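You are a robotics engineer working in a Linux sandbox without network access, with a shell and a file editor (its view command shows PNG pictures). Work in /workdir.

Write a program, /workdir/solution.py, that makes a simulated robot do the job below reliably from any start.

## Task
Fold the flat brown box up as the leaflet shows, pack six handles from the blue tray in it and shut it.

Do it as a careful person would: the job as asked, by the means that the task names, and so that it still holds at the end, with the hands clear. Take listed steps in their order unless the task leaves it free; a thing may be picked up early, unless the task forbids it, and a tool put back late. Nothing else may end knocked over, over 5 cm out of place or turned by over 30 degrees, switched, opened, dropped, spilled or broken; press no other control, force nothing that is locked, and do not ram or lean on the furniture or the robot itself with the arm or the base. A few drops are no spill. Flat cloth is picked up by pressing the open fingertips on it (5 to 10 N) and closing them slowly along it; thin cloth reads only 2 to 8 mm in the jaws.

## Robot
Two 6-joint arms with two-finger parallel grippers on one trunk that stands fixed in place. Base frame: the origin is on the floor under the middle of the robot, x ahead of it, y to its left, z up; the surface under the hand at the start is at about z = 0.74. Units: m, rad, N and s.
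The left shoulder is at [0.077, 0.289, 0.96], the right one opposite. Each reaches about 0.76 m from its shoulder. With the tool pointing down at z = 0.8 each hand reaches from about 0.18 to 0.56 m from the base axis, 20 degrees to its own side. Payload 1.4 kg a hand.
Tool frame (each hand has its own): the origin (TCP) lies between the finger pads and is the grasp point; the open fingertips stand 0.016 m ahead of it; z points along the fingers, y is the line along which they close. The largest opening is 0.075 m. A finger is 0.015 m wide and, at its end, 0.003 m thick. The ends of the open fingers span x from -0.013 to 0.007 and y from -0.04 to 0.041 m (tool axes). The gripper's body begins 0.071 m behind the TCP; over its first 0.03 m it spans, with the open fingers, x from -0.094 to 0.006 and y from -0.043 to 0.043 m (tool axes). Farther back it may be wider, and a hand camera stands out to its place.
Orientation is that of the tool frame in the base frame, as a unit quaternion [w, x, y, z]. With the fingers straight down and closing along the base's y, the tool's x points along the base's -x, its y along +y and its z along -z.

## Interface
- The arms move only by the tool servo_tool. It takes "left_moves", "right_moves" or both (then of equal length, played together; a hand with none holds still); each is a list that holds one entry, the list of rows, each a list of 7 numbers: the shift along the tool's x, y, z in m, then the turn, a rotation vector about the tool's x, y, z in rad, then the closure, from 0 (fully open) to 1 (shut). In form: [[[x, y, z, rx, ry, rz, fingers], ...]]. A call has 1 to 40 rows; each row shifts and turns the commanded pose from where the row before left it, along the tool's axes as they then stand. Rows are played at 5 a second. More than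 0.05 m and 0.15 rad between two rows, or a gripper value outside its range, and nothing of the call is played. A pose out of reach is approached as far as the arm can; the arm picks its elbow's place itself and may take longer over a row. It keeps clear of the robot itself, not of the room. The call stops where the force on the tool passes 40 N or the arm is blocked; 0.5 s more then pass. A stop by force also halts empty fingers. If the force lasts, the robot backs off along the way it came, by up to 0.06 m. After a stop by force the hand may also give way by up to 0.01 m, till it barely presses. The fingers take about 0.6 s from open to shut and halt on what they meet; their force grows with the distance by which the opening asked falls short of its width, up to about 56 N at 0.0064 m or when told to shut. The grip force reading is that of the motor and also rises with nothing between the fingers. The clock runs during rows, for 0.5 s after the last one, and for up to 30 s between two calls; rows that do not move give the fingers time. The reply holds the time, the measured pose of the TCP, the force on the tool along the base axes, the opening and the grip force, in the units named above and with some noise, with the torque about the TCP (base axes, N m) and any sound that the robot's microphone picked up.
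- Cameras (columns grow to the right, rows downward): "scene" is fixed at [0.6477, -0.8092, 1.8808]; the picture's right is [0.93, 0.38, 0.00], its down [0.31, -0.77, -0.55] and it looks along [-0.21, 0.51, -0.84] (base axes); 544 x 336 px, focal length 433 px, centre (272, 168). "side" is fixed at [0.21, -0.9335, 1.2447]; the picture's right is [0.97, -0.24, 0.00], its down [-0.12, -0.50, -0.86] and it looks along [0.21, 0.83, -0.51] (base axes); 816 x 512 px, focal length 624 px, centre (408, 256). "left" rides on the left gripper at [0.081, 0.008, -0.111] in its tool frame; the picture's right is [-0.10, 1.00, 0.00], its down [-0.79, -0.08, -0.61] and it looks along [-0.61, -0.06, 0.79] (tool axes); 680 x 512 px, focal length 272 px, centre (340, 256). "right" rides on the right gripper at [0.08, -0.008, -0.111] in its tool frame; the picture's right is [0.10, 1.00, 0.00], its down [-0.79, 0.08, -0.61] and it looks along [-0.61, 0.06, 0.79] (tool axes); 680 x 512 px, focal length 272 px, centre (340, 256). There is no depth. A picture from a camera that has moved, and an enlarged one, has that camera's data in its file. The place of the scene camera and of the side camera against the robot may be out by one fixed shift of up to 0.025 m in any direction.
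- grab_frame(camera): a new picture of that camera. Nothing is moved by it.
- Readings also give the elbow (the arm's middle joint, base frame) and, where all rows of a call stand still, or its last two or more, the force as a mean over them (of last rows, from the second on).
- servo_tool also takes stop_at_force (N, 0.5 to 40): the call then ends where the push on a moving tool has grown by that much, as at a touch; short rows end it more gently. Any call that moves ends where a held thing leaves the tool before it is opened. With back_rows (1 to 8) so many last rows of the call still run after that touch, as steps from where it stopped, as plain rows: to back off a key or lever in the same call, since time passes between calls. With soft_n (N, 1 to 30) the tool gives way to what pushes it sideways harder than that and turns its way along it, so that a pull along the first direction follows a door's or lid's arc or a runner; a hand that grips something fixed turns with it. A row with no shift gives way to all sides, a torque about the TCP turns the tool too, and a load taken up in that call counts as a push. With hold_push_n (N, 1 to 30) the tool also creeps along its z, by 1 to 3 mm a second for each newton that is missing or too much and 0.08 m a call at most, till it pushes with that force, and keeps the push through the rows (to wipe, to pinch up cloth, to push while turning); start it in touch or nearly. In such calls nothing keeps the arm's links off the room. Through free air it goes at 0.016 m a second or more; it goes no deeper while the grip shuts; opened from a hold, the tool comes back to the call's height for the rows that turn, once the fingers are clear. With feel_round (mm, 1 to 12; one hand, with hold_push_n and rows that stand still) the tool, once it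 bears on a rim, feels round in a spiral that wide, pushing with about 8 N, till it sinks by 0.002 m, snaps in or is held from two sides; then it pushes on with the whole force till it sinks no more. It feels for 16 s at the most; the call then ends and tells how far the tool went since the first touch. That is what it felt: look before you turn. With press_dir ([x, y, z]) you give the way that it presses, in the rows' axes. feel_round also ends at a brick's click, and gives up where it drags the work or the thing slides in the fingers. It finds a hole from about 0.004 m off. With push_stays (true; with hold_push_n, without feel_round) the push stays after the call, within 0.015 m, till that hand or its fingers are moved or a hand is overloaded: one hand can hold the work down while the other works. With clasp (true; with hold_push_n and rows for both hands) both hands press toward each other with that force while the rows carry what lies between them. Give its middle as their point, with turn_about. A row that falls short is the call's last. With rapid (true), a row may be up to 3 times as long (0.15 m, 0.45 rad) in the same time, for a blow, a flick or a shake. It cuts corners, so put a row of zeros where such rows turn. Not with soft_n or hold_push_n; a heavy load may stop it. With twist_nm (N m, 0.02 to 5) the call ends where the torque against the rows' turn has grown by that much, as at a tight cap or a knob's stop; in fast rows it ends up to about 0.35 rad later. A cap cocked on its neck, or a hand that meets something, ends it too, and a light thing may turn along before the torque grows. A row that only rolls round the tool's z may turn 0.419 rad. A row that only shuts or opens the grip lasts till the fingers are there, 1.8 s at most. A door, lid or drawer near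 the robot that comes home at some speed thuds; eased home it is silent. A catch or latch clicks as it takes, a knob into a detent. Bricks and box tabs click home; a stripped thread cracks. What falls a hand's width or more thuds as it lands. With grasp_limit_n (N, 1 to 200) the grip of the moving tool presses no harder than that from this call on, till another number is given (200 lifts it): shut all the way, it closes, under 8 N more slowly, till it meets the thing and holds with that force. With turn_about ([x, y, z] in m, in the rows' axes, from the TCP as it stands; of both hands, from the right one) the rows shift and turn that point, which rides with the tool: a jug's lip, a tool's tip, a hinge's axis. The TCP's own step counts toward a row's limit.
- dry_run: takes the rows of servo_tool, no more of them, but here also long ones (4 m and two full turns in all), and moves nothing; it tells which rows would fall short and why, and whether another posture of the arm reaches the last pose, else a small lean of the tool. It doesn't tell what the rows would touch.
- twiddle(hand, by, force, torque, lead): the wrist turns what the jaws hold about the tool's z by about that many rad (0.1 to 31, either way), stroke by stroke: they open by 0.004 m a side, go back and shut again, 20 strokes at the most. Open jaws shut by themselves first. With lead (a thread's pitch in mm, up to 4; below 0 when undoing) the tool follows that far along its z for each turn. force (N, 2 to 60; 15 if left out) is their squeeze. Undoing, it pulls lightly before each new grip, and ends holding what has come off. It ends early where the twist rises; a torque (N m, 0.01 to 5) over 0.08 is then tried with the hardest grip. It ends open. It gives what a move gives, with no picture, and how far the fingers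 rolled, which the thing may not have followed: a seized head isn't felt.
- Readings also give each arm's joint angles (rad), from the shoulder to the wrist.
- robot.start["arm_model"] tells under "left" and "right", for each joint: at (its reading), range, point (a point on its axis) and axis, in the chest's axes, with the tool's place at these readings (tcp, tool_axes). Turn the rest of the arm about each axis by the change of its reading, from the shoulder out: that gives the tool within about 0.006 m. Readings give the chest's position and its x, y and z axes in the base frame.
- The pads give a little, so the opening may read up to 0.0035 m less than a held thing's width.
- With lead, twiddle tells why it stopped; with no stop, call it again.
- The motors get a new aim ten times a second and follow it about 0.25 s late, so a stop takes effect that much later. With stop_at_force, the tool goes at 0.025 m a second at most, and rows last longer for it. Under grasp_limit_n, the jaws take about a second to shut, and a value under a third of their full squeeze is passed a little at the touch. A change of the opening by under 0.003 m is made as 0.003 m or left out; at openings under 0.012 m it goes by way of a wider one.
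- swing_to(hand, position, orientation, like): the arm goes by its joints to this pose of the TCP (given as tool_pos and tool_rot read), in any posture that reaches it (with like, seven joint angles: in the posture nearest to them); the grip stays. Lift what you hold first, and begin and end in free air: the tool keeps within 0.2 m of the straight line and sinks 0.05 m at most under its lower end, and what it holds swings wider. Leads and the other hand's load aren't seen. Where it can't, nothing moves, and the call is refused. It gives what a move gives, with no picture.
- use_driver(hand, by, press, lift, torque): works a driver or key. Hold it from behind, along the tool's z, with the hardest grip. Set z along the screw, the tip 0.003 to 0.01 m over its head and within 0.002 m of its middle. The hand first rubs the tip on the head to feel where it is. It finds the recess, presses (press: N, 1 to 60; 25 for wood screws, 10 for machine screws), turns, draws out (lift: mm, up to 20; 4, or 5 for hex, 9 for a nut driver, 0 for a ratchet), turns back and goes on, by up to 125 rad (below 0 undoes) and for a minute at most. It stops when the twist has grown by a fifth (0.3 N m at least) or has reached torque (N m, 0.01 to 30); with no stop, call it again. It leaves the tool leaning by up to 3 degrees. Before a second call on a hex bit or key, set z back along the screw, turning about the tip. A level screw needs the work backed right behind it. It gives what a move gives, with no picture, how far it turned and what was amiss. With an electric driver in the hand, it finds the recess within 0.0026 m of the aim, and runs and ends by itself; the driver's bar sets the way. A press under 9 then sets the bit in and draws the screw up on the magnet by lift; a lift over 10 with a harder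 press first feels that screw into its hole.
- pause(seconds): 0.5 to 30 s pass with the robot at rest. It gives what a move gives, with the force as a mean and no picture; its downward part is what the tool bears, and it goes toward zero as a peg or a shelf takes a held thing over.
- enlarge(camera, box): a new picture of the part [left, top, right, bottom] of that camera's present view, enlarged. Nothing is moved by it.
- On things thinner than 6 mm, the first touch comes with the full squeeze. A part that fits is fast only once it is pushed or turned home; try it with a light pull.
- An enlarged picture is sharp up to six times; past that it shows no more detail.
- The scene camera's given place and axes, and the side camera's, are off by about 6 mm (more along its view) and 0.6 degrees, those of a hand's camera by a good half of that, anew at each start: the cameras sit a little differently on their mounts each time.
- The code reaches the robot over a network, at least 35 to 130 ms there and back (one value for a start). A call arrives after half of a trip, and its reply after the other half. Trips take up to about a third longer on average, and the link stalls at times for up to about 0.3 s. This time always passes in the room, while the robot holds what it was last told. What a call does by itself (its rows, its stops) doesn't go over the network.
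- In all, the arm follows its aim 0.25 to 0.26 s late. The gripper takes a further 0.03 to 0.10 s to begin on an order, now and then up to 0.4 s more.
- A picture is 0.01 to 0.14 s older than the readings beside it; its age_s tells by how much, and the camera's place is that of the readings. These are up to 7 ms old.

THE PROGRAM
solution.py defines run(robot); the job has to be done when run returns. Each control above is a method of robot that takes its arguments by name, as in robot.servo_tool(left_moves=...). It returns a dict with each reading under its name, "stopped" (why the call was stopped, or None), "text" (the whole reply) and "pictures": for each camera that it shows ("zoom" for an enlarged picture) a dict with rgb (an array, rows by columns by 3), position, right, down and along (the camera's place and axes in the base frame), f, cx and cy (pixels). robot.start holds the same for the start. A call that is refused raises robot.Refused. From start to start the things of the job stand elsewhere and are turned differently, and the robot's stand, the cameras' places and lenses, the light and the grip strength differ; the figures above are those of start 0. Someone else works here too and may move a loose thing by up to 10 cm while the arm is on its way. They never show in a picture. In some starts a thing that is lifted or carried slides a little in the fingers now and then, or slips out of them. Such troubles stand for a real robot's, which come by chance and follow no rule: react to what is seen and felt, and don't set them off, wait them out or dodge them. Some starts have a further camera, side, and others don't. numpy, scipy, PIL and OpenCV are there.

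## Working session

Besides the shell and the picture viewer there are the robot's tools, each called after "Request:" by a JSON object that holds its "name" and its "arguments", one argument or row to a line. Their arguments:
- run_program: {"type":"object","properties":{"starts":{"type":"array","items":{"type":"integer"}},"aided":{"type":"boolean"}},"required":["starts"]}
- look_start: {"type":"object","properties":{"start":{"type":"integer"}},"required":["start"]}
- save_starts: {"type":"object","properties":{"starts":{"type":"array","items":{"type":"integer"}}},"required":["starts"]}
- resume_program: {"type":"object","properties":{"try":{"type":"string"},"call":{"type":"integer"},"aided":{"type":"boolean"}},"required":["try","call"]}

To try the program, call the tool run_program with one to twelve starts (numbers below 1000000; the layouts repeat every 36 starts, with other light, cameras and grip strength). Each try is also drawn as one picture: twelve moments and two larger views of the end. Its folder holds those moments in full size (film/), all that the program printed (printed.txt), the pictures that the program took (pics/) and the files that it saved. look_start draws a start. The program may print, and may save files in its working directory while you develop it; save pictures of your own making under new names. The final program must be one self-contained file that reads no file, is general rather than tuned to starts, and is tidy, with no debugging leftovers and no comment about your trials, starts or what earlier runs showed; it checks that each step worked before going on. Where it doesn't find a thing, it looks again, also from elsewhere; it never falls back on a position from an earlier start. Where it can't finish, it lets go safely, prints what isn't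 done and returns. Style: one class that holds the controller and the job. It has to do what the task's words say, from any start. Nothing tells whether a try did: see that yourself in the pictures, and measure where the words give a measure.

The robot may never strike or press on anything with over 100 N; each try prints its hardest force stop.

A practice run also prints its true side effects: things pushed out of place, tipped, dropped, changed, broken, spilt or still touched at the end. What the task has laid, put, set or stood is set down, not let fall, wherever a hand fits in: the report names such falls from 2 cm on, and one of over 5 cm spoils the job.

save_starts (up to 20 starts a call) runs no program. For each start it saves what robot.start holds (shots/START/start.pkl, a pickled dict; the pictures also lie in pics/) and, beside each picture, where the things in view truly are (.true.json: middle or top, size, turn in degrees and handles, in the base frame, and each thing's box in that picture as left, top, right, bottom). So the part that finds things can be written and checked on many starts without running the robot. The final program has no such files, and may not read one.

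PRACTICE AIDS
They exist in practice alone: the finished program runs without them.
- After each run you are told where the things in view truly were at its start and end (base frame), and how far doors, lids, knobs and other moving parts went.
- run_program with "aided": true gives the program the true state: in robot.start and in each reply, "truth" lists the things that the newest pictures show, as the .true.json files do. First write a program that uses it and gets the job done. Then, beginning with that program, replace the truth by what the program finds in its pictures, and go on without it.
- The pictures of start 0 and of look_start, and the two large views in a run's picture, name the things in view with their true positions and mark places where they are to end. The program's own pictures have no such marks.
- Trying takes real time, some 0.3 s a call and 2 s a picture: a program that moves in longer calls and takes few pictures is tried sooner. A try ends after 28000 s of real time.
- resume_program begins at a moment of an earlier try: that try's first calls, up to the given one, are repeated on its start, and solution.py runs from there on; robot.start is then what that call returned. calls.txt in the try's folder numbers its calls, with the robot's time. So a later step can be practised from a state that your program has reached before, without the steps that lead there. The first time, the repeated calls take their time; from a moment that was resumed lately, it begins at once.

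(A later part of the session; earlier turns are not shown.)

```bash
cd /workdir; wc -l src/*.py; cat src/b.sh; cat src/c_ctl.py
```

```text
   215 src/a_geo.py
   397 src/b_vis.py
   455 src/c_ctl.py
   738 src/d_job.py
    10 src/e1.py
    11 src/e10.py
     5 src/e11.py
    59 src/e2.py
    59 src/e2_front.py
    23 src/e3.py
    32 src/e4.py
     8 src/e5.py
     4 src/e6.py
    20 src/e7.py
     4 src/e8.py
     4 src/e9.py
    85 src/x_dev.py
  2129 total
#!/bin/bash
cd /workdir/src; cat a_geo.py b_vis.py c_ctl.py d_job.py "$@" > ../solution.py; python3 -m py_compile ../solution.py

# ---------------------------------------------------------------- the controller and the job

ERRORS = {'left': slice(0, 9), 'right': slice(9, 18)}
PARK = {'left': pose([0.27, 0.27, 0.96], axes(-UP, [-1, 0, 0])), 'right': pose([0.27, -0.33, 0.96], axes(-UP, [-1, 0, 0]))}
LOCAL_SPREAD = np.r_[[0.0008] * 3, [rad(0.35)] * 3]
TRAVEL_HEIGHT, THINGS_TOP = TABLE + 0.11, TABLE + 0.032
MAP_STEP = 0.005
MAP = np.stack(np.meshgrid(np.arange(0.15, 0.8, MAP_STEP), np.arange(-0.7, 0.4, MAP_STEP), TABLE, indexing='ij'), -1)[:, :, 0]
# Where the box is best within the arms' reach (x, y, turn): for the work on its walls, and for that on its lid.
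WALL_STATION, LID_STATION = A([0.39, -0.185, rad(4)]), A([0.41, -0.11, rad(-26)])
FULL_WIDTH = 75
# How far across itself an edge is sought in each round of a fit (pixels), and from where the whole box is seen.
CLOSE, ROUGH = (14, 8, 5, 3, 3), (44, 30, 20, 12, 8, 5, 3, 3)
VANTAGES = (('right', (-125, -40, 225), 0, 25), ('left', (-60, 170, 205), -60, 25))
CALIBRATION = {'right': (((0, 0, 130), -UP, [-1, 0, 0]), ((0, -30, 100), [0.3, 0, -1], [0, -1, 0]), ((0, -30, 100), [0, 0.3, -1], [-0.3, 1, 0])),
               'left': (((0, 110, 110), [0, -0.4, -1], [-1, 0, 0]), ((0, 130, 100), [0, -0.5, -1], [-0.3, 1, 0]))}
EARS = ['far front ear', 'far back ear', 'near back ear', 'near front ear']
LID = ['back', 'lid', 'flap']
FRONT = ['front', 'rim', 'inner', 'far front ear', 'near front ear']
# Where a tab may be pinched (on the flat blank, mm), a way along its crease, and how far the fingers may lean from that way.
PINCHES = {'flap': ([(0, -284)], (1, 0), (90, 78, 102, 66, 114))}
for _side, _k in (('far', 1), ('near', -1)):
    PINCHES[_side + ' wing'] = ([(_k * 107, -231), (_k * 107, -200)], (0, 1), (0, 15, 30, 45, 60, 75))
    for _end, _j in (('front', 1), ('back', -1)):
        PINCHES['%s %s ear' % (_side, _end)] = ([(_k * 108.5, _j * 111)], (-_k, 0), (0, 12, -12, 24, 36))
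# Rolling the inner wall over: the inner fingertip's x and z, the roll, the outer one's x, and the push inward and down.
ROLL_OVER = ((-15, 73, -36, 18, 5, 3), (-22, 69, -36, 18, 4.5, 4), (-26, 63, -35, 16, 4, 5.5), (-29, 56, -33, 12, 3.5, 6.5),
             (-31, 48, -29, 8, 3, 8), (-31, 40, -22, 5, 3, 8.5))
SQUEEZE = ((-31, 32, -15, 4, 8.5), (-30, 25, -8, 3, 8), (-28, 18, -2, 2, 7), (-24, 12, 0, 2, 5))
# Sliding down under the lid to its crease: the back wall's and the lid's angle, the way gone, the roll and the push.
SLIDE_UNDER = ((7, 7, 20, -42, 1), (10, 14, 32, -46, 1), (12, 24, 48, -52, 1), (14, 35, 62, -58, 1), (16, 45, 74, -62, 1),
               (16, 52, 86, -62, 1), (15, 55, 104, -62, 1), (14, 56, 123, -62, 1.6), (13, 56, 140, -62, 2), (14, 52, 154, -62, 2.5))
# Standing the back wall up: the fingertips' x, z and roll, and their push inward and up.
STAND_UP = ((47, 34, -60, 3, 1.5), (40, 38, -58, 4, 1.5), (31, 40, -54, 4.5, 1), (21, 40, -50, 5, 0.5), (11, 39, -46, 5, 0),
            (1, 38, -42, 5, 0), (1, 38, -42, 5, 0))
# Lowering the lid: its angle, and the push ahead and down.
LOWERING = ((30, 2, 1.2), (41, 1.3, 1.8), (51, 0.8, 2.2), (59, 0.6, 2.6), (66, 0.5, 2.8), (66, 0.3, 3))
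SLOTS = [(u, v) for u in (37, -37) for v in (-40, 36, -2)]

# The ways in which a hand may do a step: for each option its tip poses and its cost. The hand has to clear these points
# of card in its first poses (in all, if checked is None), and pushes with about this force in the loaded ones.
Reach = collections.namedtuple('Reach', 'hand options poses cost card checked force loaded margin',
                               defaults=(np.zeros((0, 3)), None, (0, 0, 0), slice(0), 0.008))
Choice = collections.namedtuple('Choice', 'worth option balls room free share')


class Unfinished(Exception):
    """A step that could not be done."""


class Lost(Exception):
    """The box is not where or how it was thought to be, or a hand met something."""


class BoxPacker:
    """Moves the arms, keeps track of the box and does the job step by step."""

    def __init__(self, robot):
        self.robot, self.reading = robot, robot.start
        self.command = {hand: self.measured(hand) for hand in HANDS}
        self.width = {hand: FULL_WIDTH for hand in HANDS}
        self.trim = {hand: np.zeros(6) for hand in HANDS}
        self.local = {hand: np.zeros(6) for hand in HANDS}
        self.angles = {name: 0.0 for name in HINGES}
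        self.extra = {hand: np.zeros(3) for hand in HANDS}
        self.mount, self.wood, self.grasp = {}, {}, {}
        self.clicks, self.adrift, self.calibrated = 0, set(), set()
        self.empty, self.askew, self.loose = SLOTS, [], []
        self.holder, self.chosen, self.shunned = 'left', [], collections.Counter()
        self.free = self.table_edge = None
        self.start_estimate(A([0.43, -0.18, 0]), [0.05, 0.07, 0.25])

    # ------------------------------------------------------------ what is known

    def start_estimate(self, place, spread):
        """Sets up the estimate: each arm's errors, which nearly cancel at the work, and the box's place."""
        self.state, self.cover = np.r_[np.zeros(18), place], np.diag(np.r_[np.zeros(18), spread] ** 2)
        work = pose([place[0], place[1], TABLE + 0.02], axes(-UP, [-1, 0, 0]))
        for hand, part in ERRORS.items():
            site = work if hand == 'right' else pose([0, 0.15, 0]) @ work
            self.state[part][:6] = JOINT_OFFSET
            spread = np.diag(np.r_[JOINT_SPREAD, [0.004 if hand == 'right' else 0.012] * 3])
            spread[6:, :6] = -posture(hand, site)['J'][:3] * JOINT_SPREAD
            self.state[part][6:] = -posture(hand, site)['J'][:3] @ JOINT_OFFSET
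            self.cover[part, part] = spread @ spread.T

    @property
    def B(self):
        return place_pose(self.state[-3:])

    def doubt(self, shift, turn):
        """The box may have moved by about so many millimetres and degrees."""
        self.cover[-3:, -3:] += np.diag([shift / 1000, shift / 1000, rad(turn)]) ** 2

    def measured(self, hand):
        w, x, y, z = self.reading[hand + '_tool_rot']
        return pose(self.reading[hand + '_tool_pos'], Rotation.from_quat([x, y, z, w]).as_matrix())

    def gap(self, hand):
        return self.reading[hand + '_finger_gap'] * 1000

    def tool(self, hand):
        return nudged(true_tool(hand, self.measured(hand), self.state[ERRORS[hand]]), self.local[hand])

    def tip(self, hand):
        """The pose of the point between the fingertips, in the box frame."""
        return inv(self.B) @ self.tool(hand) @ TIP

    # ------------------------------------------------------------ moving

    def aim(self, hand, tip, force=(0, 0, 0), at=None):
        """The command that puts the fingertips at tip and lets them push there, or at another point (box frame)."""
        B, errors = self.B, self.state[ERRORS[hand]]
        T = pose(-errors[6:]) @ nudged(B @ tip @ inv(TIP), -self.local[hand]) @ inv(FINGER_SET)
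        arm, force = posture(hand, T), B[:3, :3] @ force
        lever = move(B, tip[:3, 3] if at is None else at) - (B @ tip @ inv(TIP))[:3, 3]
        return forward(hand, arm['q'] - errors[:6] - sag(T, arm['J']) + self.trim[hand] + give(arm, force, lever)[0])

    def toward(self, hand, tip):
        """The command for a pose in free air, leant as far as the arm needs."""
        return eased(hand, self.aim(hand, inv(self.B) @ eased(hand, self.B @ tip @ inv(TIP)) @ TIP))

    def play(self, hand, path, **options):
        """Plays (command, width in millimetres) pairs, with rows put in between as needed."""
        steps, last = [], self.command[hand]
        for target, width in path:
            step = difference(target, last)
            count = int(max(norm(step[:3]) / 0.04, norm(step[3:]) / 0.14)) + 1
            steps += [(nudged(last, step * k / count), width) for k in range(1, count + 1)]
            last, self.width[hand] = target, width
        while steps:
            poses = [self.command[hand]] + [T for T, _ in steps[:40]]
            rows = [[*map(float, difference(inv(a) @ b, np.eye(4))), float(np.clip(1 - width / FULL_WIDTH, 0, 1))]
                    for a, b, (_, width) in zip(poses, poses[1:], steps)]
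            self.reading = self.robot.servo_tool(**{hand + '_moves': [rows]}, **options)
            self.clicks += self.reading['text'].count('click')
            stopped, short = self.reading['stopped'], re.search(r'\(row (\d+):.*short by ([\d.]+) m and ([\d.]+) rad', self.reading['text'])
            if stopped:
                self.command[hand] = self.measured(hand)
                if 'force' in stopped or 'blocked' in stopped:
                    raise Lost(stopped)
                return
            if not short:
                self.command[hand], steps = poses[-1], steps[40:]
                continue
            row, shift, turn = int(short[1]), float(short[2]), float(short[3])
            back = difference(poses[row - 1], poses[row])
            self.command[hand] = nudged(poses[row], back * min(1, max(shift / (norm(back[:3]) + 1e-6), turn / (norm(back[3:]) + 0.05))))
            self.adrift.add(hand)
            if shift > 0.008 or turn > 0.06:
                raise Lost('out of reach')
            return self.play(hand, steps[row:], **options)

    def go(self, hand, *commands, width=None, rest=0, **options):
        width = self.width[hand] if width is None else width
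        self.play(hand, [(T, width) for T in commands + commands[-1:] * rest], **options)

    def grip(self, hand, width, **options):
        self.go(hand, self.command[hand], width=width, **options)

    def wait(self, seconds):
        self.reading = self.robot.pause(seconds=seconds)

    def glide(self, hand, target):
        """Commands that slow down on the way to the target."""
        return [nudged(self.command[hand], difference(target, self.command[hand]) * share) for share in (0.45, 0.72, 0.88, 0.96, 1)]

    def travel(self, hand, target, width=None, height=TRAVEL_HEIGHT):
        """Goes through free air to a command: up, across by the joints, and down."""
        lag = difference(self.measured(hand), self.command[hand])
        if norm(lag[3:]) > rad(1.5) or norm(lag[:3]) > 0.02:
            self.command[hand] = self.measured(hand)
        other, ways = HANDS[hand == 'left'], []
        card = self.card_balls(self.card())
        others = A([arm_balls(other, T) for T in (self.measured(other), self.command[other])])
        for rise in (0, 0.04, 0.08, 0.13):
            lifted = lambda T: eased(hand, raised(T, max(0.0, height + rise - T[2, 3]) * 1000))
            q0, q1 = posture(hand, lifted(self.command[hand]))['q'], posture(hand, lifted(target))['q']
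            count = int(max(abs(q1 - q0).max() / 0.11, norm(target[:3, 3] - self.command[hand][:3, 3]) / 0.04)) + 1
            across = [lifted(forward(hand, q0 + (q1 - q0) * k / count)) for k in range(count + 1)]
            balls = A([arm_balls(hand, T) for T in across])
            ways.append((min(0.012, clearance(balls, card), arm_clearance(balls, others), body_clearance(balls)) - rise / 100, across))
            if ways[-1][0] > 0.01:
                break
        free, across = max(ways, key=lambda way: way[0])
        if free < 0.004:
            self.note('tight', None, hand, round(free * 1000))
        self.go(hand, *across, target, width=width, rest=1)
        if hand in self.adrift:
            self.reset_command(hand, target)

    def reset_command(self, hand, target):
        """After a row has fallen short, the command is not known exactly; a swing in free air sets it anew."""
        try:
            self.reading = self.robot.swing_to(hand=hand, position=target[:3, 3].tolist(),
                                               orientation=np.roll(Rotation.from_matrix(target[:3, :3]).as_quat(), 1).tolist())
            self.adrift.discard(hand)
        except self.robot.Refused:
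            pass

    def approach(self, hand, tip, width, height=TRAVEL_HEIGHT):
        self.trim[hand], self.extra[hand] = np.zeros(6), np.zeros(3)
        self.travel(hand, self.toward(hand, tip), width, height)

    def settle(self, hand, tip):
        """Goes to a pose in free air and takes out what the joints' friction leaves of the way."""
        self.go(hand, *self.glide(hand, self.aim(hand, tip)))
        for _ in range(2):
            miss = difference(tip, self.tip(hand))
            if norm(miss[:2]) < 0.0012 and abs(miss[2]) < 0.003 and norm(miss[3:]) < rad(0.6):
                break
            wanted = posture(hand, self.aim(hand, tip))['q'] - self.trim[hand]
            self.trim[hand] += np.clip(0.7 * (wanted - posture(hand, self.measured(hand))['q']), -0.05, 0.05)
            self.go(hand, self.aim(hand, tip), rest=1)

    def follow(self, hand, tip, at, width, force, limit=4, through=None, **options):
        """One step against springy card: pushes at a point, and learns how much more force the next step needs."""
        self.play(hand, [(self.aim(hand, tip, force + self.extra[hand], at if through is None else through), width)] * 2, **options)
        T = self.B @ tip @ inv(TIP)
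        J = posture(hand, T)['J']
        J = self.B[:3, :3].T @ (J[:3] + cross(J[3:].T, move(self.B, at) - T[:3, 3]).T)
        miss = at - move(self.tip(hand) @ inv(tip), at)
        self.note('follow', hand, np.round(force + self.extra[hand], 1), np.round(miss * 1000))
        extra = 0.8 * self.extra[hand] + 0.6 * np.linalg.solve(J / STIFFNESS @ J.T, miss)
        self.extra[hand] = extra * min(1, limit / norm(extra))
        return miss

    def lift_off(self, hand, height):
        """Takes a pressing hand straight up from where it really is."""
        tip = self.tip(hand)
        self.go(hand, self.aim(hand, raised(tip, 6)), self.toward(hand, raised(tip, height)), rest=1)

    def park(self, hand):
        if norm(difference(self.command[hand], PARK[hand])) > 0.01:
            self.travel(hand, PARK[hand], FULL_WIDTH)

    # ------------------------------------------------------------ planning

    def card(self, without=(), **angles):
        """Points on the card as it is folded now, or with some hinges at other angles (box frame)."""
        panels = panel_poses(np.eye(4), dict(self.angles, **angles))
        return np.vstack([move(panels[name], PANEL_POINTS[name]) for name in NAMES if name not in without or name == 'base'])

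    def card_balls(self, card):
        """Balls at those points of card that stand above the table."""
        return np.c_[move(self.B, card), np.full(len(card), CARD / 2)][card[:, 2] > 0.012]

    def room_on_table(self, balls):
        """How far an arm stays, but for its fingers, from the table and the things that stand on it."""
        balls = balls[..., 7:, :].reshape(-1, 4)
        beside = map_coordinates(self.free, (balls[:, :2] - MAP[0, 0, :2]).T / MAP_STEP, order=1, mode='nearest')
        things = np.hypot(np.maximum(beside, 0), np.maximum(balls[:, 2] - THINGS_TOP, 0))
        return float((np.minimum(things, balls[:, 2] - TABLE) - balls[:, 3]).min())

    def rate(self, reach, within):
        """The options that are worth nearly as much as the best, by the room they leave to joint limits and card."""
        hand, card, rated, choices = reach.hand, self.card_balls(reach.card), [], []
        errors, force = self.state[ERRORS[hand]], self.B[:3, :3] @ reach.force
        for option in reach.options:
            tips = A(reach.poses(option))
            room = joint_angles(hand, pose(-errors[6:]) @ self.B @ tips @ inv(TIP), errors[:6])[1].min()
            rated.append((min(room, 0.25) + min(room - 0.08, 0) * 5 - reach.cost(option)
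                          - 0.12 * self.shunned[hand, option], option, tips, room))
        for worth, option, tips, room in sorted(rated, key=lambda entry: -entry[0]):
            if choices and worth < max(choice.worth for choice in choices) - within:
                break
            tools = self.B @ tips @ inv(TIP)
            commands = [self.aim(hand, tip) for tip in tips] + [self.aim(hand, tip, reach.force) for tip in tips[reach.loaded]]
            real, balls = (A([arm_balls(hand, T) for T in poses]) for poses in (tools, commands))
            free = min(clearance(real[:reach.checked], card) - reach.margin,
                       min(body_clearance(balls[:len(tips)]), self.room_on_table(real)) - 0.008)
            share = min([1] + [give(posture(hand, T), force, [0, 0, -0.016])[1] for T in tools[reach.loaded]])
            choices.append(Choice(worth + min(free, 0) * 25 + min(free + 0.005, 0) * 50 + share - 1, option, balls, room, free, share))
        return sorted(choices, key=lambda choice: -choice.worth)

    def choose(self, reach):
        best = self.rate(reach, 0)[0]
        self.note('choose', reach.hand, best.option, 'room %.2f free %.0f' % (best.room, best.free * 1000))
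        self.chosen = [(reach.hand, best.option)]
        return best.option

    def choose_both(self, first, second, cost=lambda one, two: 0):
        """The best options for two hands that work together and have to keep clear of each other."""
        pairs = [(one.worth + two.worth - cost(one.option, two.option), one, two)
                 for one, two in itertools.product(self.rate(first, 0.4), self.rate(second, 0.4))]
        best = (-np.inf,)
        for worth, one, two in sorted(pairs, key=lambda pair: -pair[0]):
            if worth > best[0]:
                free = arm_clearance(one.balls, two.balls)
                best = max(best, (worth + min(free - 0.025, 0) * 10 + min(free - 0.01, 0) * 20, one, two, free), key=lambda pair: pair[0])
        self.best = best
        for reach, choice in zip((first, second), best[1:]):
            self.note('choose', reach.hand, choice.option, 'room %.2f free %.0f apart %.0f share %.2f' % (choice.room, choice.free * 1000, best[3] * 1000, choice.share))
        self.chosen = [(first.hand, best[1].option), (second.hand, best[2].option)]
        return best[1].option, best[2].option

    def arrange(self, station, bearing=(), swept=(), slack=0.025):
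        """Brings the box as near to a station as the table and the things on it allow, unless it is about there.

        The points in bearing will be pressed on, and those in swept must be free for a finger (mm).
        """
        def spread(points, places):
            turned = (points[:, 0] + 1j * points[:, 1]) * np.exp(1j * places[:, 2:]) + places[:, :1] + 1j * places[:, 1:2]
            return np.stack([turned.real, turned.imag])

        def gaps(points, places):
            cells = (spread(points, places) - MAP[0, 0, :2, None, None]) / MAP_STEP
            return map_coordinates(self.free, cells, order=1).min(1, initial=1)

        def better_place():
            turns = rad(np.arange(-30, 21, 2)) if self.standing_sides() else here[:, 2]
            places = A(list(itertools.product(np.arange(0.36, 0.53, 0.01), np.arange(-0.32, -0.05, 0.01), turns)))
            places = places[(borne(places) > 0.004) & (gaps(np.vstack([outline, swept]), places) > 0.013)]
            for share in (0.15, 0.3, 0.5, 0.75):
                places = places[gaps(outline, here + (places - here) * share) > min(0.01, gaps(outline, here)[0] - 0.003)]
            fine = borne(here)[0] > 0 and gaps(swept, here)[0] > 0.008
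            if len(places) and not (fine and distance(here)[0] < distance(places).min() + slack):
                return places[distance(places).argmin()]

        here, card = self.state[None, -3:].copy(), self.card()[::2]
        outline, swept = card[card[:, 2] < 0.04, :2], A(swept).reshape(-1, 2) / 1000
        borne = lambda places: spread(A([(-35, 70), (-25, -80), *bearing]) / 1000, places)[0].min(1) - self.table_edge
        distance = lambda places: norm((places - station) * [1, 1, 0.3], axis=1) + abs(places[:, 2] - station[2]) * 0.1
        if len(swept) or better_place() is not None:
            self.survey()
            place = better_place()
            if place is not None:
                self.note('arrange', None, np.round(here[0] * [1000, 1000, 57.3]), np.round(place * [1000, 1000, 57.3]))
                self.carry(place)

    def note(self, *words):
        pass

    # ------------------------------------------------------------ looking

    def picture(self, hand):
        view, gap = colours(self.robot.grab_frame(camera=hand)['pictures'][hand]), self.gap(hand) / 1000
        if hand not in self.mount:
            self.mount[hand] = fit_mount(view, inv(self.measured(hand)) @ camera_pose(view), gap)
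            self.wood[hand] = wood_colour(view)
        return dict(prepare(view, self.wood[hand], self.mount[hand], gap), hand=hand, tool=self.measured(hand))

    def cameras(self, views, state=None):
        """The cameras' poses for a state that begins with the tool's passing error in each view."""
        state = np.r_[np.zeros(6 * len(views)), self.state] if state is None else state
        return [nudged(true_tool(view['hand'], view['tool'], state[-21:][ERRORS[view['hand']]]), state[6 * k:6 * k + 6])
                @ self.mount[view['hand']] for k, view in enumerate(views)]

    def fit(self, views, place, angles, hinges, reaches):
        """Fits the box to pictures from a guess, and tells how well the outcome explains them."""
        state = np.r_[np.zeros(6 * len(views)), self.state[:-3], place]
        cover, jump = np.diag(np.r_[np.tile(LOCAL_SPREAD, len(views)) ** 2, np.zeros(21)]), place - self.state[-3:]
        cover[-21:, -21:] = self.cover
        cover[-3:, -3:] += np.diag(jump ** 2 + norm(jump[:2]) ** 2 * A([0.3, 0.3, 10]))
        parents = [parent for name in hinges for parent in PANELS[name]['chain']]
        free = {name: 8 if name in hinges else 3 if name in parents else 0.5 + (angles[name] > 5) for name in HINGES}
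        found = fit_box(views, lambda x: self.cameras(views, x), state, cover, angles, free, reaches)
        shots, box = list(zip(views, self.cameras(views, found['state']))), (place_pose(found['state'][-3:]), found['angles'])
        return dict(found, hinges=hinges, shots=shots, score=sum(area_score(*shot, *box) + edge_score(*shot, *box, None, 2) for shot in shots))

    def interpret(self, views, start, hinges, reaches):
        """The state of the box that explains the pictures best, near this place and with any angles of these hinges."""
        best, score = self.fit(views, start, self.angles, hinges, reaches), lambda found: found['score']
        for _ in range(3):
            shots, place = best['shots'], best['state'][-3:]
            angles = scan_hinges(shots, place_pose(place), best['angles'], hinges)
            guesses = [(start, angles)] * (angles != best['angles'])
            if best['share'] < 0.85:
                near = [place + A(step) * [0.007, 0.007, rad(3)] for step in itertools.product((0, -1, 1, -2, 2), repeat=3)]
                near.sort(key=lambda tried: 300 * norm((tried - place) * [1, 1, 0.1])
                          - sum(area_score(*shot, place_pose(tried), angles) for shot in shots))
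                guesses += [(tried, known) for tried in near[:3] for known in [self.angles] + [angles] * bool(hinges)]
            other = max([best] + [self.fit(views, *guess, hinges, reaches) for guess in guesses], key=score)
            if score(other) < score(best) + 2:
                break
            best = other
        return best

    def accept(self, views, found):
        """Takes over a fit, if enough of the box's edges are where it puts them."""
        self.note('seen', None, views, found['hinges'], found)
        if found['share'] < 0.5 or found['good'] < 25:
            raise Lost('the box is not seen as expected')
        self.local.update({view['hand']: found['state'][6 * k:6 * k + 6] for k, view in enumerate(views)})
        self.state, self.cover, self.angles = found['state'][-21:], found['cover'][-21:, -21:], found['angles']

    def look(self, hand, hinges=(), reaches=CLOSE):
        """Corrects the box's place and its hinges' angles by a picture from where the hand is."""
        views, before = [self.picture(hand)], self.state[-3:].copy()
        self.accept(views, self.interpret(views, before, hinges, reaches))
        if norm((self.state[-3:] - before) * [1, 1, 0.15]) > 0.03 and reaches == CLOSE:
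            raise Lost('the box has moved')

    def view_from(self, hand, point, heading, pitch):
        """A picture with the fingertips at a point (box frame, mm), leaning toward a heading."""
        self.park(HANDS[hand == 'left'])
        self.approach(hand, pose(mm(*point), rot(UP * rad(heading)) @ rot([0, -rad(pitch), 0]) @ axes(-UP, [-1, 0, 0])), FULL_WIDTH)
        return self.picture(hand)

    def search(self, views, hinges):
        """The best fit from where the box was last and from wherever else the pictures show much card."""
        last = self.state[-3:]
        fits = [self.interpret(views, last, hinges, ROUGH)]
        if fits[0]['share'] < 0.8 or fits[0]['good'] < 100:
            places = scan_places(list(zip(views, self.cameras(views))), self.card(), last[2])
            fits += [self.interpret(views, place, hinges, ROUGH) for place in places]
        return max(fits, key=lambda found: found['score'] - norm((found['state'][-3:] - last) * [60, 60, 15]))

    def inspect(self, hinges):
        """Looks for the box from high above, and from elsewhere if it is not found; both hands look once their errors are known."""
        for shift in ((0, 0, 0), (20, -90, 0), (50, 80, 0)):
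            views = [self.view_from(hand, np.add(point, shift), *lean) for hand, point, *lean in VANTAGES
                     if hand == 'right' or hand in self.calibrated]
            self.doubt(6, 3)
            try:
                return self.accept(views, self.search(views, hinges))
            except Lost:
                hinges = [name for name in HINGES if name in hinges or self.angles[name] > 5]
        raise Unfinished('the box is not found')

    def overlook(self, hand, x, y, pitch):
        """A picture from high above, and the camera's pose."""
        self.travel(hand, eased(hand, pose([x, y, TABLE + 0.22], rot([0, -rad(pitch), 0]) @ axes(-UP, [-1, 0, 0]))), FULL_WIDTH)
        view = self.picture(hand)
        return view, self.cameras([view])[0]

    def survey(self):
        """Maps how far each spot of the table is from the things that stand on it, and finds the table's near edge."""
        seen = {key: np.zeros(MAP.shape[:2], bool) for key in ('brown', 'blue', 'wood')}
        base = move(self.B, mm(*itertools.product((-60, -30, 0, 30, 60), (-50, -25, 0, 25), (3,))))
        self.park('left')
        for hand, x, y, pitch in (('right', 0.42, -0.38, 22), ('right', 0.32, -0.22, 0), ('right', 0.42, -0.2, 22), ('left', 0.40, 0.08, 12)):
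            view, C = self.overlook(hand, x, y, pitch)
            card = pixels(view, C, base)
            card = sample(view['warmth'], card)[sample(view['brown'], card, 0) > 0]
            view['wood'] = view['warmth'] > (0.85 * np.median(card) if len(card) > 5 else np.inf)
            for key in seen:
                seen[key] |= sample(view[key], pixels(view, C, MAP), 0) > 0
        self.park('left')
        xs, ys = MAP[:, 0, 0], MAP[0, :, 1]
        if self.table_edge is None:
            self.table_edge = min(xs[np.argmax(seen['wood'][:, (ys > -0.45) & (ys < 0.05)].mean(1) > 0.7)], self.state[-3] - 0.12)
        free = cv2.morphologyEx(seen['brown'].astype(np.uint8), cv2.MORPH_CLOSE, np.ones((3, 3))) | (MAP[..., 0] < self.table_edge + 0.03)
        free = (free & ~seen['blue']).astype(np.uint8)
        self.free = (cv2.distanceTransform(free, cv2.DIST_L2, 5) - cv2.distanceTransform(1 - free, cv2.DIST_L2, 5)) * MAP_STEP
        self.note('survey', None, round(self.table_edge, 3))

    def calibrate(self, hand, *views):
        """Looks at the blank from several sides, which tells an arm's errors."""
        self.park(HANDS[hand == 'left'])
        for point, z, x in views:
            self.approach(hand, pose(mm(*point), axes(z, x)), FULL_WIDTH)
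            self.look(hand, reaches=ROUGH)
        self.calibrated.add(hand)
```

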